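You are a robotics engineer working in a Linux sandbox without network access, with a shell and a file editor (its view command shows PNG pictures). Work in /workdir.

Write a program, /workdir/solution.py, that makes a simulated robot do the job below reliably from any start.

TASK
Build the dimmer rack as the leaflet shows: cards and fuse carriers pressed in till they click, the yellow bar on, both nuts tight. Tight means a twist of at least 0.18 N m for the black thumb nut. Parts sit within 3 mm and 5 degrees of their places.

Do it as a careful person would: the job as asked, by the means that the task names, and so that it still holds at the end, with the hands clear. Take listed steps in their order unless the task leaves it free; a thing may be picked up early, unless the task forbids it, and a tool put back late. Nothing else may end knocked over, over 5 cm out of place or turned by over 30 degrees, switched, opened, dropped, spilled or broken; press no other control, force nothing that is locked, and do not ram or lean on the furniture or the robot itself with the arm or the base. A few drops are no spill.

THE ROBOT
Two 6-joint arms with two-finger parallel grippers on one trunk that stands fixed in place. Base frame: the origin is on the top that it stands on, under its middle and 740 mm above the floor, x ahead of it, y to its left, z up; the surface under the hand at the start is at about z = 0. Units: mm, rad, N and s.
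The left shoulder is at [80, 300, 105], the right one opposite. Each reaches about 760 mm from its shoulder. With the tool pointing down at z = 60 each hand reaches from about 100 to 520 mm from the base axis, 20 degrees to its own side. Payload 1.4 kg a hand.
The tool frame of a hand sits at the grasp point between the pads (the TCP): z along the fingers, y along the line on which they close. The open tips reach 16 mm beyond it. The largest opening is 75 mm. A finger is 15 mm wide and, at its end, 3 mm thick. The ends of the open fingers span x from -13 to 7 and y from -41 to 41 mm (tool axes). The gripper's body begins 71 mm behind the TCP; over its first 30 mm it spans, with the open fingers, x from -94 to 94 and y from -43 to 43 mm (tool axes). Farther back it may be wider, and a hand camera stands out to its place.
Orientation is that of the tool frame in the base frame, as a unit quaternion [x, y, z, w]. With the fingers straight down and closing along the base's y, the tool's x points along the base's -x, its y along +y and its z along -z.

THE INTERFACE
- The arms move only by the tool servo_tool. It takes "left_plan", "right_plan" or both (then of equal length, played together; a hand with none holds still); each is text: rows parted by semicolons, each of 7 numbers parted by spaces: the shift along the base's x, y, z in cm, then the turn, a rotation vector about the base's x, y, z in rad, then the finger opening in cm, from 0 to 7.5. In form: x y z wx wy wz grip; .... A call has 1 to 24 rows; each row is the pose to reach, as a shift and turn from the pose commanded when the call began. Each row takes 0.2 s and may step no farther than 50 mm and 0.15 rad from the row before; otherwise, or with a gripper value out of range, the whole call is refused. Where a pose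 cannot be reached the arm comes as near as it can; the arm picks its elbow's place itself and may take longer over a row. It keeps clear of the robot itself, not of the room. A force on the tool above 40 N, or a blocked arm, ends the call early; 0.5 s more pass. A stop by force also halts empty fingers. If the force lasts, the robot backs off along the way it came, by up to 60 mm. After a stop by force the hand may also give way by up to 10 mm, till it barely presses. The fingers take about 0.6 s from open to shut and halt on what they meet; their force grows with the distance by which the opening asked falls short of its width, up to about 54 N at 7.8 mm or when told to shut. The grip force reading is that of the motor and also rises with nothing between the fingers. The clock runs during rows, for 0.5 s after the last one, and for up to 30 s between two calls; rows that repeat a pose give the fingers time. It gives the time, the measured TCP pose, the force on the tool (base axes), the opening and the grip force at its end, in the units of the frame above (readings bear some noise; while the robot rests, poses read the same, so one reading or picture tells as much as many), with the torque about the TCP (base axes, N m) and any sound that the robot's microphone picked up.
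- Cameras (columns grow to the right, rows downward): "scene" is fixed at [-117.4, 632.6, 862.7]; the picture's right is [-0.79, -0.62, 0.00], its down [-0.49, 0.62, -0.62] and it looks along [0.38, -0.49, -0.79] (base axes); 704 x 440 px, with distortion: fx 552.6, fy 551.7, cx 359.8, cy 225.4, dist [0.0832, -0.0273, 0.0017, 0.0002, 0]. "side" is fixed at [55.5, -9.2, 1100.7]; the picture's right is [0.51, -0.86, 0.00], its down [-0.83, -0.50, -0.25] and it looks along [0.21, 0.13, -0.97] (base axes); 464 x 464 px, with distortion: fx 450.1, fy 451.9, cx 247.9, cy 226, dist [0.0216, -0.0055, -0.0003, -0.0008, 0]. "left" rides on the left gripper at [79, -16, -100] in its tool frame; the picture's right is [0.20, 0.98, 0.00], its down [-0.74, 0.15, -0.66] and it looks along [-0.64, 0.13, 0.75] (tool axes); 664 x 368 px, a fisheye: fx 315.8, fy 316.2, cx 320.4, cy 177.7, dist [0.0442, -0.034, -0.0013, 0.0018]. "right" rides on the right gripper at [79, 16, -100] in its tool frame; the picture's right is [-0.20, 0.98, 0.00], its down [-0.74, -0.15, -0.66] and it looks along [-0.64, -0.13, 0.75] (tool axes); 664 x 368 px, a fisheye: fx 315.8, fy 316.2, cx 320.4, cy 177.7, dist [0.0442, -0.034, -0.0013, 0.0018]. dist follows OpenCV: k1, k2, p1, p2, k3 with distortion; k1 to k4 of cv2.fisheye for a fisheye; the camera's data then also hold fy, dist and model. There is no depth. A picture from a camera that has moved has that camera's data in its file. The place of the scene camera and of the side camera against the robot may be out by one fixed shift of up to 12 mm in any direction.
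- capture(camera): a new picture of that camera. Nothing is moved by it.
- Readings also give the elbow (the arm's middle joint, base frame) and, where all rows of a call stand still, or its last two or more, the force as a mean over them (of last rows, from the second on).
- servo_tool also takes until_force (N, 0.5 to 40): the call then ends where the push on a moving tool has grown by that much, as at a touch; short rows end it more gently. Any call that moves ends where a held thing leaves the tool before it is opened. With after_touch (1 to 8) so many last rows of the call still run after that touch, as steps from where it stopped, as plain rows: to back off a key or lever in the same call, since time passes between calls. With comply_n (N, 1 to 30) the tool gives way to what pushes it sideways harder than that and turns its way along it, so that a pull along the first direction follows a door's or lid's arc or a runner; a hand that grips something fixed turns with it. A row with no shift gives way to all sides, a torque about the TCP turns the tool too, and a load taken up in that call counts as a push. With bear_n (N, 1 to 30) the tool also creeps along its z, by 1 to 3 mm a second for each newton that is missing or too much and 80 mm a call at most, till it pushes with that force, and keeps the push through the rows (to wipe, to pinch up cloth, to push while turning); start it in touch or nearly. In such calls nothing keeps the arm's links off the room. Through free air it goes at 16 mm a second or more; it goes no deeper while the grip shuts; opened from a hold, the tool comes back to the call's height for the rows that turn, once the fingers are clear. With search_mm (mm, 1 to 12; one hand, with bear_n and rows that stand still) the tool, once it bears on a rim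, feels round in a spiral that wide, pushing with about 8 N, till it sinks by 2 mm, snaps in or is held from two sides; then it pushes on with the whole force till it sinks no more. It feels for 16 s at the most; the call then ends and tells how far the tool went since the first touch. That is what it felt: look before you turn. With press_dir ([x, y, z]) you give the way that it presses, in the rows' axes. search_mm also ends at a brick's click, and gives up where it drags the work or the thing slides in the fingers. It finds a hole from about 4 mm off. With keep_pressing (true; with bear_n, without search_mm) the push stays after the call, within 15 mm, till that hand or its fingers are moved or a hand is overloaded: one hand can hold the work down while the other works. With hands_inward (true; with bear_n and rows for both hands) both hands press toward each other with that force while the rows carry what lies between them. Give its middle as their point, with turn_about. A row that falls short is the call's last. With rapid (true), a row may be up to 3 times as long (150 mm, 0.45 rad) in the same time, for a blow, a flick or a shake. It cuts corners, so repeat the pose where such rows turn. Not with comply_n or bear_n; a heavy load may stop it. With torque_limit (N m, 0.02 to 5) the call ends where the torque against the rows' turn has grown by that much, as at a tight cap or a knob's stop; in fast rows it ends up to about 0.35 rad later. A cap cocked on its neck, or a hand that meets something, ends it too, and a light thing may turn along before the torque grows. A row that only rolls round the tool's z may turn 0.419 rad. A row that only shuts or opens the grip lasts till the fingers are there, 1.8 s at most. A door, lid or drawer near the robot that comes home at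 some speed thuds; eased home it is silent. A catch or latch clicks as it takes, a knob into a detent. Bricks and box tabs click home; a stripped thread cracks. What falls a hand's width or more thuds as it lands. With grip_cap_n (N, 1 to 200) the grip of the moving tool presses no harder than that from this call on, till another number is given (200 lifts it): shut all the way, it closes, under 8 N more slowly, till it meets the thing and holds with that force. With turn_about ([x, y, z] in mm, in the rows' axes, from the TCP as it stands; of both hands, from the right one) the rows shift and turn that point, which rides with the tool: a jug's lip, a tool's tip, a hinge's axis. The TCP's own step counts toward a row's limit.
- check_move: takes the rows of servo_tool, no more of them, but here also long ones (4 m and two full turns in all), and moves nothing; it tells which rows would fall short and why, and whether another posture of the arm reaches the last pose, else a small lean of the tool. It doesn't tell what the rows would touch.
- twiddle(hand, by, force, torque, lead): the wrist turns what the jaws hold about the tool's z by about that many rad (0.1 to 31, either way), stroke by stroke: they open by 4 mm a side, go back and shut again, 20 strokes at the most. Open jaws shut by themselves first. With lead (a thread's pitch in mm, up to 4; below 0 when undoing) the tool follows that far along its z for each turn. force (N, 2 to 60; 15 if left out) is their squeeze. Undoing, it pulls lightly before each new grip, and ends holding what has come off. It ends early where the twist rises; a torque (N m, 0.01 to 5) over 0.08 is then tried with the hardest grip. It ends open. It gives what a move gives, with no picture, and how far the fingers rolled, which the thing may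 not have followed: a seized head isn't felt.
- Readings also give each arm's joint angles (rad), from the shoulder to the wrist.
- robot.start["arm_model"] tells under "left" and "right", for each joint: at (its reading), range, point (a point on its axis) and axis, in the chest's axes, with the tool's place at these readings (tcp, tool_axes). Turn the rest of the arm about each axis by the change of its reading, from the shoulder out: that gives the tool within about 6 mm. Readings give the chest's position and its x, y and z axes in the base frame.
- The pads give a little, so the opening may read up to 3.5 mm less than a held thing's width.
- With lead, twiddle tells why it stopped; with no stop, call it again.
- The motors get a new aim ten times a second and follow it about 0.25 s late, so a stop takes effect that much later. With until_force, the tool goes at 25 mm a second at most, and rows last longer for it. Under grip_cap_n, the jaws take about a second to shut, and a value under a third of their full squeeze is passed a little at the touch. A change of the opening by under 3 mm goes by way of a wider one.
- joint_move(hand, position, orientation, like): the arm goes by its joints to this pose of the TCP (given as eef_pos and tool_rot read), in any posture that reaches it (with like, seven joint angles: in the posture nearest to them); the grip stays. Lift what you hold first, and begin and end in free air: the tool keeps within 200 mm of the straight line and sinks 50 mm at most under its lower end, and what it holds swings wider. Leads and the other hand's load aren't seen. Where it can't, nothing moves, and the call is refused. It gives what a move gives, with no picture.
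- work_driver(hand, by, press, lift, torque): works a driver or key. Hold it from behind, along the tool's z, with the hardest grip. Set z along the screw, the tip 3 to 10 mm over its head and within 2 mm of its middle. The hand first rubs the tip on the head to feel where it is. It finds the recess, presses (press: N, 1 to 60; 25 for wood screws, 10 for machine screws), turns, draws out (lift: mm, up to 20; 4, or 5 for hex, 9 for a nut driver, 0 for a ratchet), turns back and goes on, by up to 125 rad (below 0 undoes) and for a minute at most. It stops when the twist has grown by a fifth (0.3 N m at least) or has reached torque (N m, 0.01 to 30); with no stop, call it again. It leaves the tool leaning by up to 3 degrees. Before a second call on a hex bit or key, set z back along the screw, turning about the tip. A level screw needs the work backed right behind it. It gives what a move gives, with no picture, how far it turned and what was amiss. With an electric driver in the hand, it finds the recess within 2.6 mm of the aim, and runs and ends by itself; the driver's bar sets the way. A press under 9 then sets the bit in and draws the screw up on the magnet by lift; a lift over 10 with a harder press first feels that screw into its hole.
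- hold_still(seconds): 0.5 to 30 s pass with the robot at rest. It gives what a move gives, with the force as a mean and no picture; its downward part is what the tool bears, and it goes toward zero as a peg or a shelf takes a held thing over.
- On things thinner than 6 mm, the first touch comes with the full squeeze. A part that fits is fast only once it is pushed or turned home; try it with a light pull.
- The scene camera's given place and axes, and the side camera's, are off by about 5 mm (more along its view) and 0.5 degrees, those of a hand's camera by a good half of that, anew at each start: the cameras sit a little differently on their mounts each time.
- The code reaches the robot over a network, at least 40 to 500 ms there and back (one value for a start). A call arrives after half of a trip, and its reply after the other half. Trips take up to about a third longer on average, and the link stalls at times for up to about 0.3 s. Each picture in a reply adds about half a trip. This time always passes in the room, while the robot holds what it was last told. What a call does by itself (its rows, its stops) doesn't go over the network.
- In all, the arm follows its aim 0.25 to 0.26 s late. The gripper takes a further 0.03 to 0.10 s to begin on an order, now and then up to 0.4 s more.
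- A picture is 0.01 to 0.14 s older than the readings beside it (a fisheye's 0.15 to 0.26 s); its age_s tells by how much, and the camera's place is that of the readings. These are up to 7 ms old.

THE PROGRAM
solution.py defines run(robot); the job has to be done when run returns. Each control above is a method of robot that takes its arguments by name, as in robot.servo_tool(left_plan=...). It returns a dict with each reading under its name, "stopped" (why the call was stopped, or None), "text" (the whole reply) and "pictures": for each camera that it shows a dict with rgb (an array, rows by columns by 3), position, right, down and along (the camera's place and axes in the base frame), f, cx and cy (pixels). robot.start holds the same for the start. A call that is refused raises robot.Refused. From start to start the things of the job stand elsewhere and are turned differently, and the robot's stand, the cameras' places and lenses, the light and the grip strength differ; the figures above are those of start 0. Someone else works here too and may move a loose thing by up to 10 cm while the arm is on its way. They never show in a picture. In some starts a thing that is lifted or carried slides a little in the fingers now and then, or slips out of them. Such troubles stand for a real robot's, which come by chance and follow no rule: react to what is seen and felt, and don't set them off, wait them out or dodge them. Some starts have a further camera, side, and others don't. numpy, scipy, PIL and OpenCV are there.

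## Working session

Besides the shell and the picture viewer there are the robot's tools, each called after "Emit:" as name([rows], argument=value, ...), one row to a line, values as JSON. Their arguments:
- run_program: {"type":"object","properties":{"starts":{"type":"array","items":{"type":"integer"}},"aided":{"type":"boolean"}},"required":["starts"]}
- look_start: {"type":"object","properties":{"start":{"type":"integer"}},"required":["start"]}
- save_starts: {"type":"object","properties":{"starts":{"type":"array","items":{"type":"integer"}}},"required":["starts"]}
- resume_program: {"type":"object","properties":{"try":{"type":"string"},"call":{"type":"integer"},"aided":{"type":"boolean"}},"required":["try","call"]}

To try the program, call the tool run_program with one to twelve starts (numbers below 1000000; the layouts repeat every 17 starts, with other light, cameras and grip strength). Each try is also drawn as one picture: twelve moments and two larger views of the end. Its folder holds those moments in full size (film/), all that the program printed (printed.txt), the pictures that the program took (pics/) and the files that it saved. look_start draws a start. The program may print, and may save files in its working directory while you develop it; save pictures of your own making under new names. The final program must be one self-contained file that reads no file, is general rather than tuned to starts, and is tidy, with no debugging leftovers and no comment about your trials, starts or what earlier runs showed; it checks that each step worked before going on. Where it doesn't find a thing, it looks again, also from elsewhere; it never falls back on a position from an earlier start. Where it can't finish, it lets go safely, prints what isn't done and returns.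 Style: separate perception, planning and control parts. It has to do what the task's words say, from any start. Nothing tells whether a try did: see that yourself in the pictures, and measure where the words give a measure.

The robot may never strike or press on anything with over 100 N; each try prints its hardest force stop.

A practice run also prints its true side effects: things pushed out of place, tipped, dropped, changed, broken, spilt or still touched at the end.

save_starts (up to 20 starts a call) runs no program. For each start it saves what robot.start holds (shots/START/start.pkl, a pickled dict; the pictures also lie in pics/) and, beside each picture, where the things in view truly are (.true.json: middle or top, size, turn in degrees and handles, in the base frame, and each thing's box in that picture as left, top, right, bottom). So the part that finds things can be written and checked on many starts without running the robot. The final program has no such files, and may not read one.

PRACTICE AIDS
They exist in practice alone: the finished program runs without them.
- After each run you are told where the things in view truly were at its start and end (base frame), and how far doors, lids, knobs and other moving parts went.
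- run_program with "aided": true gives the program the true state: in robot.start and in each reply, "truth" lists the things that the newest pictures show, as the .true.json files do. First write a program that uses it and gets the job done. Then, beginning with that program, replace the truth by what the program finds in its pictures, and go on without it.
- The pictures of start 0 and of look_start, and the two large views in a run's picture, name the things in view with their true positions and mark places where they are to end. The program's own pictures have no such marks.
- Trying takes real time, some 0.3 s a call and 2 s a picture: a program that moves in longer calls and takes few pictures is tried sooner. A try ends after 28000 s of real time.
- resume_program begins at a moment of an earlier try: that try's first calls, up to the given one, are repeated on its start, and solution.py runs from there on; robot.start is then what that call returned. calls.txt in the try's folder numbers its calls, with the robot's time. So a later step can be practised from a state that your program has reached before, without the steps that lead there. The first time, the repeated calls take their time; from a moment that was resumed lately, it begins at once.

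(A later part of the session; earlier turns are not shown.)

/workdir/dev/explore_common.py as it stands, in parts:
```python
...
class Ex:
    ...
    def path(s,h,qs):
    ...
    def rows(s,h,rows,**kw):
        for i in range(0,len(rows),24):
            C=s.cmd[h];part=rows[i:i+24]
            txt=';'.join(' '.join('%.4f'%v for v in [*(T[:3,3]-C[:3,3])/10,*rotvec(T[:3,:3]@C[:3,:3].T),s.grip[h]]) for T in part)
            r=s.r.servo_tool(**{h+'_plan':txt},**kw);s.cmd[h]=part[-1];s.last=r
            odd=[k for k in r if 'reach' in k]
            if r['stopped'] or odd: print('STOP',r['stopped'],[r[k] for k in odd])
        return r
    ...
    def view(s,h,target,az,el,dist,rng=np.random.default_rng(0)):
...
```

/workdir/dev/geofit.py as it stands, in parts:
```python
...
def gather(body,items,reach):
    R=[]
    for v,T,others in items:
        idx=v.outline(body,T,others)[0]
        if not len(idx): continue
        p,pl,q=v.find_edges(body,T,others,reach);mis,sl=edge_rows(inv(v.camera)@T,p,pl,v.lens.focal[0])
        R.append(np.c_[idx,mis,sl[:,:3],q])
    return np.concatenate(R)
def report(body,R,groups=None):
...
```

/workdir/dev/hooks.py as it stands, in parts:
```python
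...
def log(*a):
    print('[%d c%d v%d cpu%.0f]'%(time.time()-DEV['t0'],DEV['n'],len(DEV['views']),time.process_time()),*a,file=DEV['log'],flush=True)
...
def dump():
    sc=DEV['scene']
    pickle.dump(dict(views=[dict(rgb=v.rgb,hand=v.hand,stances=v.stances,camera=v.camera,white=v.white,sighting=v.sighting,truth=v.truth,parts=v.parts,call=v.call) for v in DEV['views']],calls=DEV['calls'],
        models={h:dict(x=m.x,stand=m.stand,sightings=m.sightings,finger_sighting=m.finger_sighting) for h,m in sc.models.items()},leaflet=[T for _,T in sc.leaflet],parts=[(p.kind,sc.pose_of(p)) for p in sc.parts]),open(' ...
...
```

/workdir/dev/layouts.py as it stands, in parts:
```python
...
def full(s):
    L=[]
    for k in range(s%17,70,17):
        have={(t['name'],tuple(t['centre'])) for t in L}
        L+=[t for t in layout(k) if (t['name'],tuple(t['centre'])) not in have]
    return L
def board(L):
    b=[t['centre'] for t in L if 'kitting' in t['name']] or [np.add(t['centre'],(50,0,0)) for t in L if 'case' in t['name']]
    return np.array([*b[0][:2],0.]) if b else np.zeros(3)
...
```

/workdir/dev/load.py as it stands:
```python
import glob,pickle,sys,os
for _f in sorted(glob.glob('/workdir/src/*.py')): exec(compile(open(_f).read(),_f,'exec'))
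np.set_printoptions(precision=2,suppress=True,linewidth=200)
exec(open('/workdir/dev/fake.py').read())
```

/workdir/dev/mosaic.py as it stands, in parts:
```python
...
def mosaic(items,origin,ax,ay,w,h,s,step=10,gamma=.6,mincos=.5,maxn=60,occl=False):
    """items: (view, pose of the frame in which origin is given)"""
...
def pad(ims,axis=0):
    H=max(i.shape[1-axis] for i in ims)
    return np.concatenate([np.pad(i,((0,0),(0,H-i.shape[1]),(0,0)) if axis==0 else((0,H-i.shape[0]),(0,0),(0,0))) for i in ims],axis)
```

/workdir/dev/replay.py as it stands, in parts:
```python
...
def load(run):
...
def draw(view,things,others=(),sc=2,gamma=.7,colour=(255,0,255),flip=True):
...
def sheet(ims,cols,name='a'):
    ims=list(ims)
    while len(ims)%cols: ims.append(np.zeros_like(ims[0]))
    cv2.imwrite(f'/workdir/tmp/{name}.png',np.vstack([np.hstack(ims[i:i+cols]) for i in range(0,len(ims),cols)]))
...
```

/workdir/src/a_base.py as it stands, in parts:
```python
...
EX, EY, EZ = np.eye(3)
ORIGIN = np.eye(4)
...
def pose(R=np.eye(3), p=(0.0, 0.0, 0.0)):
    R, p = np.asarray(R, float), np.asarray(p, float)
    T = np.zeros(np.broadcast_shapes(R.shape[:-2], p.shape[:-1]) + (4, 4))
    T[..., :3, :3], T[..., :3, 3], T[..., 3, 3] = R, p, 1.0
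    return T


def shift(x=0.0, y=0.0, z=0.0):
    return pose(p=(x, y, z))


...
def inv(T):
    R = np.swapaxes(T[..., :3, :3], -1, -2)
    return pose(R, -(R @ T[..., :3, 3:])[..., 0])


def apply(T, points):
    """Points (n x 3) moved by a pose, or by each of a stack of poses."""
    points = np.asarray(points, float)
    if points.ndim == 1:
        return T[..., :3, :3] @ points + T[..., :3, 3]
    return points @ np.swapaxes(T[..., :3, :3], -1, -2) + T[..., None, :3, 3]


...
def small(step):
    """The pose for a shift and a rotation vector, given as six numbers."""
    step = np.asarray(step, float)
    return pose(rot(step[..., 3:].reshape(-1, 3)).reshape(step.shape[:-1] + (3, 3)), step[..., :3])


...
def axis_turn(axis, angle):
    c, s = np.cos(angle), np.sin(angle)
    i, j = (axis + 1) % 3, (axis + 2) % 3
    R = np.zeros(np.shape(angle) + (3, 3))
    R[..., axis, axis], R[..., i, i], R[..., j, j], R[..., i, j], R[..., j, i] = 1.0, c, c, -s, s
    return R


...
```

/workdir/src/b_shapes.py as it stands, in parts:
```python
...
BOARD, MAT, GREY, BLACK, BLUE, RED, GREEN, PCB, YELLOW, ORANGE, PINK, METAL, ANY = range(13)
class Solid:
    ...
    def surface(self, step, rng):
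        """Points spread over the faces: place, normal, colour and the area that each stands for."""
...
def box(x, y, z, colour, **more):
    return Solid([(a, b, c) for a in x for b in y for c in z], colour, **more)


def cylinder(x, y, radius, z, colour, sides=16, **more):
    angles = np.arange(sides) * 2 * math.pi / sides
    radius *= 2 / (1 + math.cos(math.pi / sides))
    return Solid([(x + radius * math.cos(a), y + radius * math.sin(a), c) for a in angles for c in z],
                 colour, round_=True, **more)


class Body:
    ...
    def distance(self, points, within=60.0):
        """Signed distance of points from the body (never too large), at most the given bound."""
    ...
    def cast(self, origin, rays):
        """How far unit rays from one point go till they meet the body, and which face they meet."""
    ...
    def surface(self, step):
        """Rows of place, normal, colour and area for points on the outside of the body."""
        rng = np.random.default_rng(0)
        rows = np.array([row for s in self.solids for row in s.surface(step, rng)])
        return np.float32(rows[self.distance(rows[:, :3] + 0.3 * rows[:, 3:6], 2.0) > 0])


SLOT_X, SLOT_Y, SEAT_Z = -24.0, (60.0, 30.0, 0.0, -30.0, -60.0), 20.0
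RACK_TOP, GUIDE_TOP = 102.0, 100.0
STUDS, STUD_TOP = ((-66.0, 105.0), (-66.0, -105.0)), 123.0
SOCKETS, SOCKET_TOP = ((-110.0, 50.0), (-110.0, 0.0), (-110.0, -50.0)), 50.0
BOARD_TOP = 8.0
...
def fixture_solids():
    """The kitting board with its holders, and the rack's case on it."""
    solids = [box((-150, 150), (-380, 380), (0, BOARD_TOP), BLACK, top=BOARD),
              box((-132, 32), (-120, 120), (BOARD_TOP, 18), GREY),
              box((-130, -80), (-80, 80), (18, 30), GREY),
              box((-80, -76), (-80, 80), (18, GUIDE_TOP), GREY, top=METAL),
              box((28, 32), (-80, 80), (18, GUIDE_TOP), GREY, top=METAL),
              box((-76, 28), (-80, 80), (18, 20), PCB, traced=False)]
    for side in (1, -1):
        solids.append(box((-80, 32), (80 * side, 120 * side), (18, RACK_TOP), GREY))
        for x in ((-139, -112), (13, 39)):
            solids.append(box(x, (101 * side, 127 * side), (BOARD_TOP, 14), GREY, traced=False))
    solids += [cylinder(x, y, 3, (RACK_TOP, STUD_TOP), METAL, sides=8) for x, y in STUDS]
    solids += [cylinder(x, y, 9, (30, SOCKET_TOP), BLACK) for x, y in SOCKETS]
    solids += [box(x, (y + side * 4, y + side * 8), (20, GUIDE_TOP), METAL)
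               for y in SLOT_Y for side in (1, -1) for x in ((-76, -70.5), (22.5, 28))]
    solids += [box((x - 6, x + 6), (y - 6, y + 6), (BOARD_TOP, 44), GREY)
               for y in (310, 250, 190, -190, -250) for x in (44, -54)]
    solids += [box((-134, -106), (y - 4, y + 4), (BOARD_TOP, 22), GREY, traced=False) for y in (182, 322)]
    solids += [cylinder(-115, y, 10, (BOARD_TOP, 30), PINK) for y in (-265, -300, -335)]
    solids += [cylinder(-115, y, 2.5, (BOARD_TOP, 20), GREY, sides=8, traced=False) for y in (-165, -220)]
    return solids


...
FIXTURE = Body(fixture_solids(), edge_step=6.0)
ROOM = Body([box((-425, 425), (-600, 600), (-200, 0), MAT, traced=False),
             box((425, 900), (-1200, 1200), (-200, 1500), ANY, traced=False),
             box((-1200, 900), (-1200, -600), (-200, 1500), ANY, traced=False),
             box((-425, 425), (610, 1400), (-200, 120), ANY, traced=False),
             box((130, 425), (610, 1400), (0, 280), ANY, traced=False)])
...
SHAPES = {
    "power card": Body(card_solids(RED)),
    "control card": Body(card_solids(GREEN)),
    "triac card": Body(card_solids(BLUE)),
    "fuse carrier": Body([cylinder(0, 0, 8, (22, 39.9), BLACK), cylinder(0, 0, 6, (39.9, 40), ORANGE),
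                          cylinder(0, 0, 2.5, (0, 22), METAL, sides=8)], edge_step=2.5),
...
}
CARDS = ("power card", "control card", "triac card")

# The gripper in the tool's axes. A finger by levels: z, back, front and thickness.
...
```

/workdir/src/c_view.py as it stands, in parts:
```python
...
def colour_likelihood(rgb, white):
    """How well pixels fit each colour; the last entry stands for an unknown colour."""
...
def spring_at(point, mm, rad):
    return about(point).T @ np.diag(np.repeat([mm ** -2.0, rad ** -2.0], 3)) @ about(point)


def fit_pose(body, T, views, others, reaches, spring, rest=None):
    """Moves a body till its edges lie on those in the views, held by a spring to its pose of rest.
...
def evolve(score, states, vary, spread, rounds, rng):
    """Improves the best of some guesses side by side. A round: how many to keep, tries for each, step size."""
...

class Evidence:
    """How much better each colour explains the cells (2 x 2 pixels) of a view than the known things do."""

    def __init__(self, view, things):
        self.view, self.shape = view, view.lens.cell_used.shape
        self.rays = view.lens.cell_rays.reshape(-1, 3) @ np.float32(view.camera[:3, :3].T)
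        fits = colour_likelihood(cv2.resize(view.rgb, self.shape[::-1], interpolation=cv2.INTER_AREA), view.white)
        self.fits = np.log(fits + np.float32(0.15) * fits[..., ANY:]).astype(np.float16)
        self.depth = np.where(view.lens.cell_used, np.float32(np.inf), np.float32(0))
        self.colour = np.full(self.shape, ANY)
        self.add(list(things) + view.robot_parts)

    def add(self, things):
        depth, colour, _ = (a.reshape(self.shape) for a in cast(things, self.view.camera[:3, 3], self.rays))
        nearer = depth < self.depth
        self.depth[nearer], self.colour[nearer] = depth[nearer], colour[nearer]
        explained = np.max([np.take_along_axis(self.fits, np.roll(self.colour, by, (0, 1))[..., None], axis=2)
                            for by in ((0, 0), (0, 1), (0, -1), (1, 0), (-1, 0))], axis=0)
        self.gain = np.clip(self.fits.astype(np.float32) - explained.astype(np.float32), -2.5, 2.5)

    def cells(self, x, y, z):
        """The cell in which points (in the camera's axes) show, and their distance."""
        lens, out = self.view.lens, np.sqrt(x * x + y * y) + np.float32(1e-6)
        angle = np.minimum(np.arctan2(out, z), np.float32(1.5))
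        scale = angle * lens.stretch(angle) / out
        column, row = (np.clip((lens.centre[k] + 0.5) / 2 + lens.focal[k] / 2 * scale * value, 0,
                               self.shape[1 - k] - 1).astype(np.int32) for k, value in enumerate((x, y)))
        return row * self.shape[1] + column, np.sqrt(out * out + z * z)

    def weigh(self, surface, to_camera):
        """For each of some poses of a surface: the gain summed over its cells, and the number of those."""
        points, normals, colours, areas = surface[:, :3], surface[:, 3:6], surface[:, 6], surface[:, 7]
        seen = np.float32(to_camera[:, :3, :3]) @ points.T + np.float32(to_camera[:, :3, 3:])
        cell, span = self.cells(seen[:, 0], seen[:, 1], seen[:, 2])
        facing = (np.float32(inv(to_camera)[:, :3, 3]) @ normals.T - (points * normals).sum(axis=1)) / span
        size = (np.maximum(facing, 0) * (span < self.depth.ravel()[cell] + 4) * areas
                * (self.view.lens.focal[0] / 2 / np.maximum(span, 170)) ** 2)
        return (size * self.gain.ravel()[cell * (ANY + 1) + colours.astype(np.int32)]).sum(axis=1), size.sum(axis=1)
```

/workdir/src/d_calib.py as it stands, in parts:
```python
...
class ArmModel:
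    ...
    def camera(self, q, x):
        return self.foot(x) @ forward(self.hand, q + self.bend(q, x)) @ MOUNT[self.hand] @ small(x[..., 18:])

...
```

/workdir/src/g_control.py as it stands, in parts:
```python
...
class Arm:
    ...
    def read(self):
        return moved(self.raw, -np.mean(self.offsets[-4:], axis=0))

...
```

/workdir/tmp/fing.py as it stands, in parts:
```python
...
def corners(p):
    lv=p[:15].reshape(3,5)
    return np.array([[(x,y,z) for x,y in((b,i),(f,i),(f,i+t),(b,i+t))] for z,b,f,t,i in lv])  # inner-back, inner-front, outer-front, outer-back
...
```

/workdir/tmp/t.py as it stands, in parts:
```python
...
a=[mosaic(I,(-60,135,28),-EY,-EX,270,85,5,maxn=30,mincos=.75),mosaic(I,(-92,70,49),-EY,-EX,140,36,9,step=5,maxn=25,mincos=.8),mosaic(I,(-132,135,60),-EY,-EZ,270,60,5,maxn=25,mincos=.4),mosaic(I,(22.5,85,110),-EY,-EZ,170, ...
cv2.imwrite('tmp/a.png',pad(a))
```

```bash
cd /workdir; python3 - <<'E'
import re
p='src/b_shapes.py';s=open(p).read()
s=s.replace('RACK_TOP, GUIDE_TOP = 102.0, 100.0','RACK_TOP, GUIDE_TOP = 102.5, 100.0')
s=s.replace('((-66.0, 105.0), (-66.0, -105.0))','((-68.0, 105.0), (-68.0, -105.0))')
s=s.replace('((-110.0, 50.0), (-110.0, 0.0), (-110.0, -50.0)), 50.0','((-111.5, 50.0), (-111.5, 0.0), (-111.5, -50.0)), 49.5')
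s=s.replace('box((-132, 32), (-120, 120), (BOARD_TOP, 18), GREY)','box((-132, 32), (-120, 120), (BOARD_TOP, 19.5), GREY)')
s=s.replace('box((-130, -80), (-80, 80), (18, 30), GREY)','box((-130, -80), (-100, 100), (18, 28), GREY)')
s=s.replace('(80 * side, 120 * side), (18, RACK_TOP)','(79.5 * side, 120 * side), (18, RACK_TOP)')
s=s.replace('cylinder(x, y, 9, (30, SOCKET_TOP), BLACK)','cylinder(x, y, 10, (28, SOCKET_TOP), BLACK)')
s=s.replace('box((x - 6, x + 6), (y - 6, y + 6), (BOARD_TOP, 44), GREY)','box((x - 6, x + 6), (y - 6.6, y + 6.6), (BOARD_TOP, 44), GREY)').replace('for x in (44, -54)]','for x in (45, -55)]')
s=s.replace('cylinder(-115, y, 10, (BOARD_TOP, 30), PINK) for y in (-265, -300, -335)','cylinder(-115, y, 11, (BOARD_TOP, 32), PINK) for y in (-265, -305, -345)')
open(p,'w').write(s)
p='src/c_view.py';s=open(p).read()
old=s[s.index('class Evidence:'):s.index('    def cells(self, x, y, z):')]
new='''class Evidence:
    """How much better each colour explains the cells (2 x 2 pixels) of a view than the known things do."""

    def __init__(self, view, fixed):
        self.view, self.shape = view, view.lens.cell_used.shape
        fits = colour_likelihood(cv2.resize(view.rgb, self.shape[::-1], interpolation=cv2.INTER_AREA), view.white)
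        self.fits = np.log(fits + np.float32(0.15) * fits[..., ANY:]).astype(np.float16)
        self.backdrop = self.render(list(fixed) + view.robot_parts,
                                    np.where(view.lens.cell_used, np.inf, 0), np.full(self.shape, ANY))
        self.explain([])

    def render(self, things, depth, colour):
        rays = self.view.lens.cell_rays.reshape(-1, 3) @ np.float32(self.view.camera[:3, :3].T)
        reach, met, _ = (a.reshape(self.shape) for a in cast(things, self.view.camera[:3, 3], rays))
        return np.float32(np.minimum(reach, depth)), np.int8(np.where(reach < depth, met, colour))

    def explain(self, things):
        """Takes these loose things as known, too."""
        self.depth, self.colour = self.render(things, *self.backdrop)
        self.explained = np.max([np.take_along_axis(self.fits, np.roll(self.colour, by, (0, 1))[..., None], axis=2)
                                 for by in ((0, 0), (0, 1), (0, -1), (1, 0), (-1, 0))], axis=0).astype(np.float32)

    def gain(self, cell, colour):
        return np.clip(self.fits.ravel()[cell * (ANY + 1) + colour] - self.explained.ravel()[cell], -2.5, 2.5)

'''
s=s.replace(old,new)
s=s.replace("(size * self.gain.ravel()[cell * (ANY + 1) + colours.astype(np.int32)]).sum(axis=1)","(size * self.gain(cell, colours.astype(np.int32))).sum(axis=1)")
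open(p,'w').write(s)
E
grep -n "clue.gain" src/*.py; python3 dev/geofit.py 2>&1 | head -70
```

```text
src/d_calib.py:142:        clue.gain = ndimage.uniform_filter(clue.gain, (3, 3, 1))
0 box -149.9(+0.1) 150.0(-0.0) -380.1(-0.1) 380.1(+0.1) 1.6(+1.6) 7.9(-0.1) n 39535 inl 0.83
1 box -132.0(-0.0) [32.0] -119.8(+0.2) 120.0(+0.0) [8.0] 19.0(-0.5) n 5688 inl 0.63
2 box -130.0(+0.0) [-80.0] -99.6(+0.4) 100.2(+0.2) [18.0] 27.9(-0.1) n 4166 inl 0.73
3 box -80.2(-0.2) -76.2(-0.2) -79.4(+0.6) 79.5(-0.5) [18.0] 99.9(-0.1) n 5964 inl 0.89
4 box 28.3(+0.3) 32.3(+0.3) [-80.0] [80.0] [18.0] 99.9(-0.1) n 5484 inl 0.54
6 box -79.6(+0.4) 31.9(-0.1) 79.5(-0.0) 119.8(-0.2) [18.0] 102.5(+0.0) n 6178 inl 0.87
9 box -79.5(+0.5) 31.7(-0.3) -119.8(+0.2) -79.4(+0.1) [18.0] 102.6(+0.1) n 7473 inl 0.87
12 cyl -67.9(+0.1) 104.5(-0.5) 2.4(-0.6) [102.5] 123.0(+0.0) n 1547 inl 0.63
13 cyl -67.9(+0.1) -104.2(+0.8) 2.6(-0.4) [102.5] 122.7(-0.3) n 1822 inl 0.66
14 cyl -112.0(-0.5) 50.1(+0.1) 10.0(+0.0) [28.0] 51.2(+1.7) n 1803 inl 0.48
15 cyl -111.9(-0.4) 0.1(+0.1) 10.1(+0.1) [28.0] 51.2(+1.7) n 1854 inl 0.54
16 cyl -112.0(-0.5) -50.0(+0.0) 10.1(+0.1) [28.0] 50.9(+1.4) n 1883 inl 0.57
17 box [-76.0] -70.1(+0.4) 64.2(+0.2) 67.8(-0.2) [20.0] 100.1(+0.1) n 678 inl 0.77
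18 box 22.4(-0.1) [28.0] [64.0] 67.6(-0.4) [20.0] 99.6(-0.4) n 1550 inl 0.38
19 box [-76.0] -70.5(-0.0) 52.5(+0.5) 56.2(+0.2) [20.0] 100.1(+0.1) n 770 inl 0.58
20 box 22.5(+0.0) [28.0] 52.3(+0.3) [56.0] [20.0] [100.0] n 1746 inl 0.39
21 box [-76.0] -70.2(+0.3) 34.0(-0.0) 37.8(-0.2) [20.0] 100.0(+0.0) n 731 inl 0.70
22 box 22.5(+0.0) [28.0] 31.5(-2.5) 37.6(-0.4) [20.0] [100.0] n 1774 inl 0.56
23 box [-76.0] -70.4(+0.1) 22.3(+0.3) 26.1(+0.1) [20.0] 99.9(-0.1) n 776 inl 0.59
24 box 22.8(+0.3) [28.0] 22.2(+0.2) 28.3(+2.3) [20.0] [100.0] n 1868 inl 0.59
25 box [-76.0] -70.2(+0.3) 4.1(+0.1) 7.6(-0.4) [20.0] 100.0(+0.0) n 730 inl 0.72
26 box 22.6(+0.1) [28.0] 1.5(-2.5) 7.6(-0.4) [20.0] [100.0] n 1854 inl 0.66
27 box [-76.0] -70.4(+0.1) -7.7(+0.3) -3.8(+0.2) [20.0] 100.0(-0.0) n 778 inl 0.61
28 box 22.9(+0.4) [28.0] -7.8(+0.2) -1.8(+2.2) [20.0] [100.0] n 1858 inl 0.61
29 box [-76.0] -70.2(+0.3) -26.0(+0.0) -22.3(-0.3) [20.0] 99.9(-0.1) n 729 inl 0.68
30 box 22.6(+0.1) [28.0] -28.7(-2.7) -22.5(-0.5) [20.0] [100.0] n 1672 inl 0.67
31 box [-76.0] -70.4(+0.1) -37.7(+0.3) [-34.0] [20.0] 100.0(+0.0) n 737 inl 0.62
32 box 22.8(+0.3) [28.0] -37.9(+0.1) -31.9(+2.1) [20.0] [100.0] n 1623 inl 0.63
33 box [-76.0] -70.2(+0.3) -56.0(-0.0) -52.4(-0.4) [20.0] 99.9(-0.1) n 668 inl 0.64
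34 box 22.5(+0.0) [28.0] -58.6(-2.6) -52.6(-0.6) [20.0] [100.0] n 1441 inl 0.58
35 box [-76.0] -70.2(+0.3) -67.8(+0.2) -64.2(-0.2) [20.0] 99.8(-0.2) n 566 inl 0.66
36 box 22.4(-0.1) [28.0] -67.9(+0.1) [-64.0] [20.0] 99.8(-0.2) n 1271 inl 0.56
37 box 39.2(+0.2) 50.7(-0.3) 303.6(+0.2) 316.9(+0.3) [8.0] 43.8(-0.2) n 2338 inl 0.46
38 box -60.7(+0.3) -48.9(+0.1) 303.7(+0.3) 316.9(+0.3) [8.0] 43.8(-0.2) n 2118 inl 0.56
39 box 39.4(+0.4) 50.7(-0.3) 243.5(+0.1) 257.0(+0.4) [8.0] 43.7(-0.3) n 2103 inl 0.60
40 box -60.7(+0.3) -49.0(+0.0) 243.6(+0.2) 256.9(+0.3) [8.0] 43.6(-0.4) n 2047 inl 0.69
41 box 39.3(+0.3) 50.9(-0.1) 183.6(+0.2) 196.9(+0.3) [8.0] 43.6(-0.4) n 1642 inl 0.57
42 box -60.7(+0.3) -49.1(-0.1) 183.6(+0.2) 197.0(+0.4) [8.0] 43.7(-0.3) n 1597 inl 0.74
43 box 39.4(+0.4) 51.0(-0.0) -197.1(-0.5) -183.9(-0.5) [8.0] 43.5(-0.5) n 2295 inl 0.58
44 box -60.6(+0.4) -49.0(+0.0) -197.2(-0.6) -183.7(-0.3) [8.0] 43.5(-0.5) n 2010 inl 0.56
45 box 39.3(+0.3) 50.9(-0.1) -257.2(-0.6) -243.8(-0.4) [8.0] 43.6(-0.4) n 2487 inl 0.60
46 box -60.7(+0.3) -49.1(-0.1) -257.2(-0.6) -243.7(-0.3) [8.0] 43.6(-0.4) n 2413 inl 0.73
49 cyl -115.0(-0.0) -265.3(-0.3) 10.9(-0.1) [8.0] 31.9(-0.1) n 2382 inl 0.88
50 cyl -115.1(-0.1) -305.3(-0.3) 10.9(-0.1) [8.0] 32.0(+0.0) n 2300 inl 0.89
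51 cyl -115.1(-0.1) -345.3(-0.3) 10.9(-0.1) [8.0] 32.1(+0.1) n 2281 inl 0.80
```

```bash
cd /workdir; python3 - <<'E'
p='src/b_shapes.py';s=open(p).read()
s=s.replace('((-111.5, 50.0), (-111.5, 0.0), (-111.5, -50.0)), 49.5','((-112.0, 50.0), (-112.0, 0.0), (-112.0, -50.0)), 52.0')
s=s.replace('(BOARD_TOP, 19.5), GREY)','(BOARD_TOP, 19), GREY)').replace('cylinder(x, y, 3, (RACK_TOP','cylinder(x, y, 2.5, (RACK_TOP').replace('((-68.0, 105.0), (-68.0, -105.0))','((-68.0, 104.5), (-68.0, -104.5))')
s=s.replace('CARDS = ("power card", "control card", "triac card")','''CARDS = ("power card", "control card", "triac card")
KIT = {"control card": 1, "power card": 1, "triac card": 3, "bar": 1, "fuse carrier": 3, "nut": 2}''')
open(p,'w').write(s)
p='src/d_calib.py';s=open(p).read()
s=s.replace("        clue.gain = ndimage.uniform_filter(clue.gain, (3, 3, 1))\n","        clue.fits = ndimage.uniform_filter(np.clip(clue.fits - clue.explained, -2.5, 2.5), (3, 3, 1))\n        clue.explained[:] = 0\n")
open(p,'w').write(s)
E
cat > src/d_find.py <<'E'


# =====================================================================================
# Perception, part 3: finding the loose parts in several views at once
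# =====================================================================================

# The colour that gives each kind away, and where on the part it lies.
MARKS = {"control card": (GREEN, (6, 0, 86)), "power card": (RED, (6, 0, 86)), "triac card": (BLUE, (6, 0, 86)),
         "bar": (YELLOW, (0, 0, 7)), "fuse carrier": (BLACK, (0, 0, 31)), "nut": (BLACK, (0, 0, 9))}
SURFACES = {kind: [body.surface(step * (1.0 if body.radius > 30 else 0.4)) for step in (14.0, 6.0)]
            for kind, body in SHAPES.items()}
FLOOR = [(FIXTURE, ORIGIN), (ROOM, ORIGIN)]


def distance_from(things, points, within):
    return np.min([body.distance(apply(inv(T), points), within) for body, T in things], axis=0)


def shown_best(clues, point, count):
    """The views that have a point nearest and in plain sight."""
    around = point + np.r_[np.eye(3), -np.eye(3)[:2], [(0, 0, 0)]] * 15.0
    marks = []
    for clue in clues:
        cell, span = clue.cells(*apply(inv(clue.view.camera), around).T)
        marks.append(((span < clue.depth.ravel()[cell] + 4) / np.maximum(span, 200) ** 2).sum())
    return [clues[k] for k in np.argsort(marks)[::-1][:count] if marks[k] > 0]


def support(kind, poses, clues, fine=0):
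    """How much better the views are explained with such a part at each of the poses, and over how many cells."""
    weighed = [clue.weigh(SURFACES[kind][fine], inv(clue.view.camera) @ poses) for clue in clues]
    return np.sum(weighed, axis=0) if clues else np.zeros((2, len(poses)))


def votes(clues, colour, points):
    total = np.zeros(len(points), np.float32)
    for clue in clues:
        cell, span = clue.cells(*(np.float32(inv(clue.view.camera)[:3]) @ np.c_[points, np.ones(len(points), "f")].T))
        weight = (span < clue.depth.ravel()[cell] + 4) * np.minimum(300 / span, 1)
        total += weight * np.maximum(clue.gain(cell, colour), -1.0)
    return total


def seeds(clues, colour, low, high, count):
    """The places within a box at which most views show a colour that nothing known explains."""
    step = 6.0 if colour == BLACK else 8.0
    grid = np.float32(np.stack(np.meshgrid(*map(np.arange, low, high, [step] * 3), indexing="ij"), axis=-1))
    total = ndimage.uniform_filter(votes(clues, colour, grid.reshape(-1, 3)).reshape(grid.shape[:3]), 2)
    peaks = np.flatnonzero((total == ndimage.maximum_filter(total, 5)) & (total > 0.8))
    return grid.reshape(-1, 3)[peaks[np.argsort(-total.ravel()[peaks])[:count]]] - step / 2


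def search_pose(kind, starts, clues, rng, spread=(6.0, 0.2)):
    """The pose, near one of those given, that explains the views best."""
    body, mark = SHAPES[kind], np.array(MARKS[kind][1], float)
    probes = body.corners[::max(len(body.corners) // 24, 1)]

    def score(poses, fine=0):
        sunk = np.maximum(-apply(poses, probes)[..., 2].min(axis=1) - 2, 0)
        gain, cells = support(kind, poses, clues, fine)
        return gain - 0.1 * sunk * cells

    def vary(poses, steps):
        pivot = mark + rng.uniform(0, 1.3) * (body.middle - mark)
        return poses @ shift(*pivot) @ small(steps) @ shift(*-pivot)

    spread = np.repeat(spread, 3) * np.repeat([min(body.radius / 30, 1), 1], 3)
    poses = evolve(score, starts, vary, spread, [(16, 20, 1.0), (8, 24, 0.8), (4, 30, 0.6), (3, 30, 0.5)], rng)[0]
    return evolve(lambda poses: score(poses, 1), poses, vary, spread,
                  [(2, 24, 0.4), (1, 30, 0.3), (1, 30, 0.2), (1, 30, 0.15), (1, 30, 0.1)], rng)[0][0]


def starts_at(kind, seed, rng):
    """All ways in which a part might lie with its mark at a place."""
    mark = np.array(MARKS[kind][1], float)
    if kind == "bar":
        turns = axis_turn(2, np.arange(36) * math.pi / 36)[:, None] @ axis_turn(1, np.arange(4) * math.pi / 2)
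        return (pose(turns.reshape(-1, 1, 3, 3), seed)
                @ pose(p=np.outer(np.arange(-100, 101, 40), EY) - mark)).reshape(-1, 4, 4)
    turns = Rotation.random(1200 if kind in CARDS else 120, rng).as_matrix()
    poses = pose(np.r_[turns, axis_turn(2, np.arange(12) * math.pi / 6)], seed) @ shift(*-mark)
    lowest = apply(poses, SHAPES[kind].corners)[..., 2].min(axis=1)
    return poses[np.argsort(abs(lowest - 4))[:500]]


def refine(kind, T, views, others, reaches=(5, 3, 2)):
    """Fits a part's pose to the edges in some views. Gives the pose and the share of edges found."""
    body = SHAPES[kind]
    return fit_pose(body, T, views, FLOOR + others, reaches, spring_at(body.middle, 4.0, 0.15))[:2]


def find_parts(clues, wanted, known, low, high, rng):
    """Finds as many parts of each kind as are wanted within a box, the plainest first. Gives kinds and poses."""
    found, wanted, tried = [], dict(wanted), []
    for clue in clues:
        clue.explain(known)
    for kinds in (CARDS + ("bar",), ("fuse carrier", "nut")):
        for _ in range(3):
            guesses = []
            for colour in sorted({MARKS[kind][0] for kind in kinds if wanted.get(kind)}):
                rivals = [kind for kind in kinds if MARKS[kind][0] == colour]
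                top = np.minimum(high, (high[0], high[1], 70 if colour == BLACK else 130))
                for seed in seeds(clues, colour, low, top, sum(wanted.get(kind, 0) for kind in rivals) + 2):
                    near = shown_best(clues, seed, 7)
                    guesses += [(kind, search_pose(kind, starts_at(kind, seed, rng), near, rng), near)
                                for kind in rivals]
            while guesses:
                marks = np.array([support(kind, T[None], near, 1)[:, 0] for kind, T, near in guesses])
                best = np.argmax(marks[:, 0] / np.sqrt(marks[:, 1] + 1))
                (kind, T, near), (gain, cells) = guesses.pop(best), marks[best]
                others = known + [(SHAPES[k], P) for k, P in found]
                T, share = refine(kind, T, [clue.view for clue in near[:5]], others)
                ok = wanted.get(kind) and gain > 0.3 * cells and share > 0.25
                tried.append((kind, apply(T, SHAPES[kind].middle).round(), round(gain / (cells + 1), 2), round(cells), round(share, 2), bool(ok)))
                if ok:
                    found.append((kind, T))
                    wanted[kind] -= 1
                    for clue in clues:
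                        clue.explain(others + [(SHAPES[kind], T)])
                guesses = [guess for guess in guesses if any(wanted.get(k) for k in kinds if MARKS[k][0] == MARKS[guess[0]][0])]
            if not any(wanted.get(kind) for kind in kinds):
                break
    return found, tried
E
cat > dev/findtest.py <<'E'
exec(open('/workdir/dev/replay.py').read())
sys.path.insert(0,'/workdir/dev');import layouts
NAME={'locking bar':'bar','black thumb nut':'nut'}
def truth_of(V,D):
    T=V[-1].truth or [];b=layouts.board(T);out=[]
    for v in V:
        for t in v.truth or []:
            k=NAME.get(t['name'],t['name'])
            if k in KIT and t['centre'][1]<560 and not any(o[0]==k and np.linalg.norm(o[1]-(t['centre']-b))<12 for o in out): out.append((k,t['centre']-b,t['tilt']))
    return out
if __name__=='__main__':
  for run in sys.argv[1:]:
    sc,V,D=load(run);t0=time.process_time()
    clues=[Evidence(v,FLOOR) for v in V];t1=time.process_time()
    found,tried=find_parts(clues,KIT,[],(-320,-560,6),(215,540,130),sc.rng)
    print('==',run,'cpu %.1f %.1f'%(t1-t0,time.process_time()-t1))
    tr=truth_of(V,D)
    for k,c,g,n,s,ok in tried:
        e=min([(np.linalg.norm(c-p),kk) for kk,p,_ in tr]);print('  ',k,c,g,n,s,'TAKEN' if ok else '', 'near %s %.0f'%e[::-1])
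    for k,p,tilt in tr:
        e=min([(np.linalg.norm(apply(T,SHAPES[kk].middle)-p),abs(np.degrees(np.arccos(T[2,2]))-tilt)) for kk,T in found if kk==k]+[(999,0)])
        if e[0]>4 or e[1]>6: print('   MISS',k,p,tilt,np.round(e))
    pickle.dump(found,open(f'tmp/found_{run}.pkl','wb'))
    sheet([draw(v,[(SHAPES[k],T) for k,T in found],FLOOR,sc=1) for v in V[6:]],3)
E
python3 dev/findtest.py 006_start0
```

```text
== 006_start0 cpu 1.6 8.9
   triac card [-145. -346.   27.] 2.04 10417 0.71 TAKEN near triac card 1
   control card [ -26. -186.   35.] 2.31 6848 0.74 TAKEN near control card 2
   power card [ -5. 249.  59.] 1.88 9307 0.8 TAKEN near power card 1
   triac card [ -8. 365.  19.] 1.96 5045 0.84 TAKEN near triac card 2
   bar [-120.  253.   23.] 2.43 3122 0.95 TAKEN near bar 1
   triac card [ 39. 199.  45.] 1.58 6103 0.71 TAKEN near triac card 2
   nut [-124. -456.   13.] 1.94 560 0.75 TAKEN near nut 5
   nut [ -56. -222.   40.] 1.78 662 0.3 TAKEN near control card 48
   fuse carrier [-143. -200.   15.] 1.6 705 0.7 TAKEN near fuse carrier 1
   nut [ 199. -113.   42.] 2.09 389 0.4  near nut 151
   nut [95. -6. 20.] 1.92 459 0.81  near nut 4
   nut [ 195. -130.   43.] 2.09 386 0.42  near nut 162
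   fuse carrier [ 195. -125.   36.] 2.17 305 0.31 TAKEN near nut 157
   fuse carrier [ 93. -17.  15.] 1.72 339 0.37 TAKEN near nut 11
   MISS fuse carrier [-196.  -39.   20.] 0 [169.  92.]
   MISS fuse carrier [-217. -152.   20.] 0 [88. 92.]
   MISS nut [-123. -456.    8.] 0 [  5. 171.]
   MISS nut [95. -6. 16.] 0 [265. 156.]
```

```bash
cd /workdir; (python3 dev/findtest.py 006_start11 007_start1 007_start2 007_start3 007_start4 > tmp/f1.txt 2>&1 &  python3 dev/findtest.py 007_start5 007_start6 007_start8 007_start9 007_start15 > tmp/f2.txt 2>&1; wait); cat tmp/f1.txt tmp/f2.txt | grep -E "==|card \[|bar \[|Error|line"
```

```text
== 006_start11 cpu 4.3 15.0
   triac card [-150.  157.   24.] 2.13 11596 0.83 TAKEN near triac card 1
   triac card [ 128. -175.   18.] 2.19 5344 0.85 TAKEN near triac card 2
   power card [-234.  325.   12.] 2.06 5683 0.84 TAKEN near power card 1
   bar [-120.  252.   23.] 2.45 3176 0.9 TAKEN near bar 0
   triac card [ -5. 190.  58.] 1.43 8373 0.6 TAKEN near triac card 2
   control card [-227.  -60.   23.] 1.54 6826 0.23  near control card 14
   control card [-150.  157.   25.] -0.65 11001 0.63  near triac card 1
   control card [-142.  155.   22.] -1.43 8200 0.24  near triac card 8
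   control card [-228.  -57.    8.] 2.15 6605 0.81 TAKEN near control card 1
== 007_start1 cpu 3.7 10.6
   triac card [-68. 307.  51.] 2.01 6785 0.79 TAKEN near triac card 1
   triac card [-187. -223.   15.] 1.97 6871 0.85 TAKEN near triac card 3
   triac card [-166.   42.   29.] 1.78 8016 0.84 TAKEN near triac card 1
   bar [-120.  252.   23.] 2.43 3506 0.91 TAKEN near bar 0
   power card [88. 55. 19.] 2.1 3486 0.83 TAKEN near power card 2
   control card [  69. -245.   57.] 1.65 5410 0.36 TAKEN near control card 3
   MISS bar [-120.  252.   23.] 0 [  1. 179.]
   MISS control card [  66. -245.   58.] 4 [ 3. 65.]
== 007_start2 cpu 2.4 13.2
   power card [-160.   62.   29.] 2.07 11121 0.8 TAKEN near power card 2
   control card [-167. -144.   18.] 1.96 9010 0.36 TAKEN near control card 1
   triac card [ 30. 331.  37.] 2.09 6496 0.73 TAKEN near triac card 2
   triac card [138. 215.  18.] 2.07 5853 0.79 TAKEN near triac card 3
   bar [-120.  252.   23.] 2.47 3564 0.91 TAKEN near bar 0
   triac card [ 100. -198.   19.] 2.01 5108 0.86 TAKEN near triac card 3
   MISS bar [-120.  252.   23.] 0 [  0. 179.]
   MISS control card [-168. -144.   18.] 74 [ 1. 35.]
== 007_start3 cpu 2.4 15.4
   triac card [-168.  116.   24.] 1.8 9929 0.71 TAKEN near triac card 2
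   power card [-178.  216.   24.] 1.65 8667 0.83 TAKEN near power card 2
   triac card [  82. -166.   38.] 1.71 7270 0.73 TAKEN near triac card 3
   control card [-212. -312.   11.] 1.7 6473 0.3 TAKEN near control card 4
   triac card [ 39. 363.  29.] 1.81 5628 0.83 TAKEN near triac card 2
   bar [-120.  252.   23.] 2.43 3079 0.91 TAKEN near bar 1
   MISS control card [-213. -315.    9.] 81 [ 4. 13.]
== 007_start4 cpu 4.5 13.9
   control card [-132. -375.   27.] 2.33 10216 0.82 TAKEN near control card 2
   triac card [ -1. 349.  20.] 2.04 10147 0.8 TAKEN near triac card 1
   power card [-230.  135.   13.] 2.19 6931 0.8 TAKEN near power card 2
   triac card [ -55. -175.   40.] 1.99 6621 0.8 TAKEN near triac card 2
   bar [-120.  252.   23.] 2.42 3571 0.91 TAKEN near bar 0
   triac card [-10.  89.  42.] 0.24 1575 0.44  near bar 198
   triac card [  4. 340.  36.] -0.23 9491 0.32  near triac card 19
   triac card [  9. 344.  33.] -0.23 9615 0.26  near triac card 18
   triac card [ 78. 321.  34.] 1.81 6073 0.79 TAKEN near triac card 1
== 007_start5 cpu 4.2 14.5
   triac card [-200. -195.   14.] 2.08 11053 0.76 TAKEN near triac card 2
   power card [  3. 284.  35.] 1.73 11409 0.71 TAKEN near power card 1
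   triac card [-31. 360.  20.] 2.06 7027 0.72 TAKEN near triac card 2
   control card [  31. -176.   49.] 1.87 8493 0.35 TAKEN near control card 14
   triac card [ -5. 189.  58.] 1.64 8512 0.72 TAKEN near triac card 2
   bar [-120.  252.   24.] 2.43 3555 0.86 TAKEN near bar 1
   MISS control card [  44. -180.   44.] 128 [14. 33.]
== 007_start6 cpu 3.4 10.8
   triac card [-101. -196.   56.] 1.8 12199 0.79 TAKEN near triac card 2
   control card [-254.  -91.    8.] 1.96 8685 0.37 TAKEN near control card 8
   power card [135. 227.  22.] 2.12 5748 0.79 TAKEN near power card 2
   triac card [-18. 304.  45.] 1.96 6195 0.76 TAKEN near triac card 2
   bar [-120.  252.   23.] 2.46 2817 0.91 TAKEN near bar 0
   triac card [ 64. 327.  37.] 1.69 4264 0.77 TAKEN near triac card 1
   MISS control card [-246.  -90.    9.] 81 [8. 5.]
== 007_start8 cpu 2.3 13.0
   control card [-187. -263.   14.] 2.28 10722 0.83 TAKEN near control card 1
   triac card [-59. 378.  19.] 2.07 6982 0.74 TAKEN near triac card 1
   triac card [-161.  332.   28.] 2.0 7207 0.73 TAKEN near triac card 2
   power card [ 60. 190.  56.] 1.81 4987 0.82 TAKEN near power card 2
   bar [-120.  252.   23.] 2.32 2773 0.96 TAKEN near bar 0
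   triac card [120. -89.  16.] 1.42 6328 0.71 TAKEN near triac card 2
== 007_start9 cpu 2.6 15.7
   triac card [-138.   49.   38.] 2.07 10866 0.8 TAKEN near power card 278
   triac card [-149.  -99.   34.] 2.2 9434 0.77 TAKEN near power card 359
   triac card [-21. 312.  39.] 2.17 7283 0.75 TAKEN near power card 237
   power card [-247.  216.   12.] 1.98 7656 0.76 TAKEN near power card 384
   bar [-120.  253.   23.] 2.44 4999 0.9 TAKEN near power card 277
   control card [  73. -250.   37.] 1.9 6518 0.45 TAKEN near triac card 168
   MISS bar [255. 167.  23.] 0 [385.   1.]
   MISS power card [127. 129.  12.] 89 [384.   1.]
   MISS triac card [354. 228.  40.] 79 [384.   0.]
   MISS control card [ 451. -331.   35.] 79 [386.  10.]
   MISS triac card [ 228. -184.   35.] 72 [386.   0.]
   MISS triac card [238. -37.  39.] 40 [385.   0.]
== 007_start15 cpu 4.1 13.8
   control card [  75. -229.   36.] 2.38 7403 0.82 TAKEN near control card 2
   triac card [ 38. 366.  27.] 1.8 6764 0.83 TAKEN near triac card 2
   triac card [ -57. -486.   10.] 2.02 5335 0.82 TAKEN near triac card 2
   bar [-120.  260.   23.] 2.34 3610 0.85 TAKEN near bar 8
   power card [ 81. 198.  41.] 1.64 6261 0.67 TAKEN near power card 2
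   triac card [ 67. 235.  46.] 0.4 6132 0.33 TAKEN near triac card 12
   MISS bar [-120.  252.   23.] 0 [  8. 178.]
   MISS triac card [ 75. 244.  43.] 79 [12. 13.]
```

```bash
cd /workdir; cat > dev/partdata.py <<'E'
exec(open('/workdir/dev/mosaic.py').read())
exec(open('/workdir/dev/geofit.py').read().split("if __name__")[0].split('\n',1)[1])
def items_of(kinds,min_share=.6,refit=True,pat='runs/00[67]_*'):
    out=[]
    for run in sorted(glob.glob(pat)):
        run=run[5:]
        if not os.path.exists(f'tmp/found_{run}.pkl'): continue
        sc,V,D=load(run);found=pickle.load(open(f'tmp/found_{run}.pkl','rb'));V=[v for v in V if v.sighting]
        for i,(k,T) in enumerate(found):
            if k not in kinds: continue
            others=[(SHAPES[a],P) for j,(a,P) in enumerate(found) if j!=i]
            W=[v for v in V if np.linalg.norm(v.camera[:3,3]-T[:3,3])<450]
            if not W: continue
            T,share=refine(k,T,W,others,(4,3,2))
            if share>min_share: out+=[(k,v,T,FLOOR+others) for v in W]
    return out
E
cat > tmp/m1.py <<'E'
exec(open('/workdir/dev/partdata.py').read())
I=items_of(CARDS);rows=[]
for kind in CARDS:
    it=[(v,T) for k,v,T,o in I if k==kind];ims=[]
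    for a in (dict(origin=(60,1,105),ax=(-1,0,0),ay=(0,0,-1)),dict(origin=(-60,-1,105),ax=(1,0,0),ay=(0,0,-1)),dict(origin=(-60,-12,105),ax=(1,0,0),ay=(0,0,-1))):
        try: ims.append(mosaic(it,w=120,h=112,s=5,mincos=.55,occl=False,maxn=12,**a))
        except Exception as e: ims.append(np.zeros((560,600,3),np.uint8))
    rows.append(pad(ims,1))
cv2.imwrite('tmp/a.png',pad(rows,0))
report(SHAPES['triac card'],gather(SHAPES['triac card'],[(v,T,o) for k,v,T,o in I if k=='triac card'],4))
report(SHAPES['power card'],gather(SHAPES['power card'],[(v,T,o) for k,v,T,o in I if k=='power card'],4))
report(SHAPES['control card'],gather(SHAPES['control card'],[(v,T,o) for k,v,T,o in I if k=='control card'],4))
E
python3 tmp/m1.py
```

```text
0 box -50.1(-0.1) 50.1(+0.1) -0.8(+0.2) 1.1(+0.1) 9.7(-0.3) [80.0] n 8115 inl 0.82
1 box -35.9(+0.1) 12.0(+0.0) -0.8(+1.2) 1.4(-0.6) 1.9(+1.9) 9.9(-0.1) n 4317 inl 0.75
2 box -55.8(+0.2) 55.8(-0.2) -12.8(+0.2) 12.9(-0.1) 79.8(-0.2) 81.9(-0.1) n 11596 inl 0.75
3 box -11.4(+0.6) 31.6(-0.4) -5.6(+0.4) 5.1(-0.9) [82.0] 101.7(+1.7) n 4200 inl 0.69
0 box -50.0(-0.0) 50.0(+0.0) -0.8(+0.2) 1.2(+0.2) 9.7(-0.3) [80.0] n 2220 inl 0.82
1 box -36.0(-0.0) 12.1(+0.1) -2.1(-0.1) 1.6(-0.4) 2.4(+2.4) 9.9(-0.1) n 1153 inl 0.79
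2 box -55.8(+0.2) 55.6(-0.4) -12.9(+0.1) 12.8(-0.2) 79.6(-0.4) 82.0(+0.0) n 3223 inl 0.77
3 box -11.6(+0.4) 31.4(-0.6) -5.5(+0.5) 5.4(-0.6) [82.0] 101.5(+1.5) n 1189 inl 0.83
0 box -50.2(-0.2) 50.3(+0.3) -0.5(+0.5) 0.9(-0.1) 9.4(-0.6) [80.0] n 1407 inl 0.86
1 box -36.0(-0.0) 12.0(+0.0) [-2.0] 1.2(-0.8) 1.9(+1.9) 9.8(-0.2) n 726 inl 0.87
2 box -55.9(+0.1) 55.9(-0.1) -12.4(+0.6) 12.8(-0.2) 79.7(-0.3) 82.0(+0.0) n 2168 inl 0.78
3 box -11.7(+0.3) 31.6(-0.4) -5.0(+1.0) 5.5(-0.5) [82.0] 101.8(+1.8) n 853 inl 0.75
```

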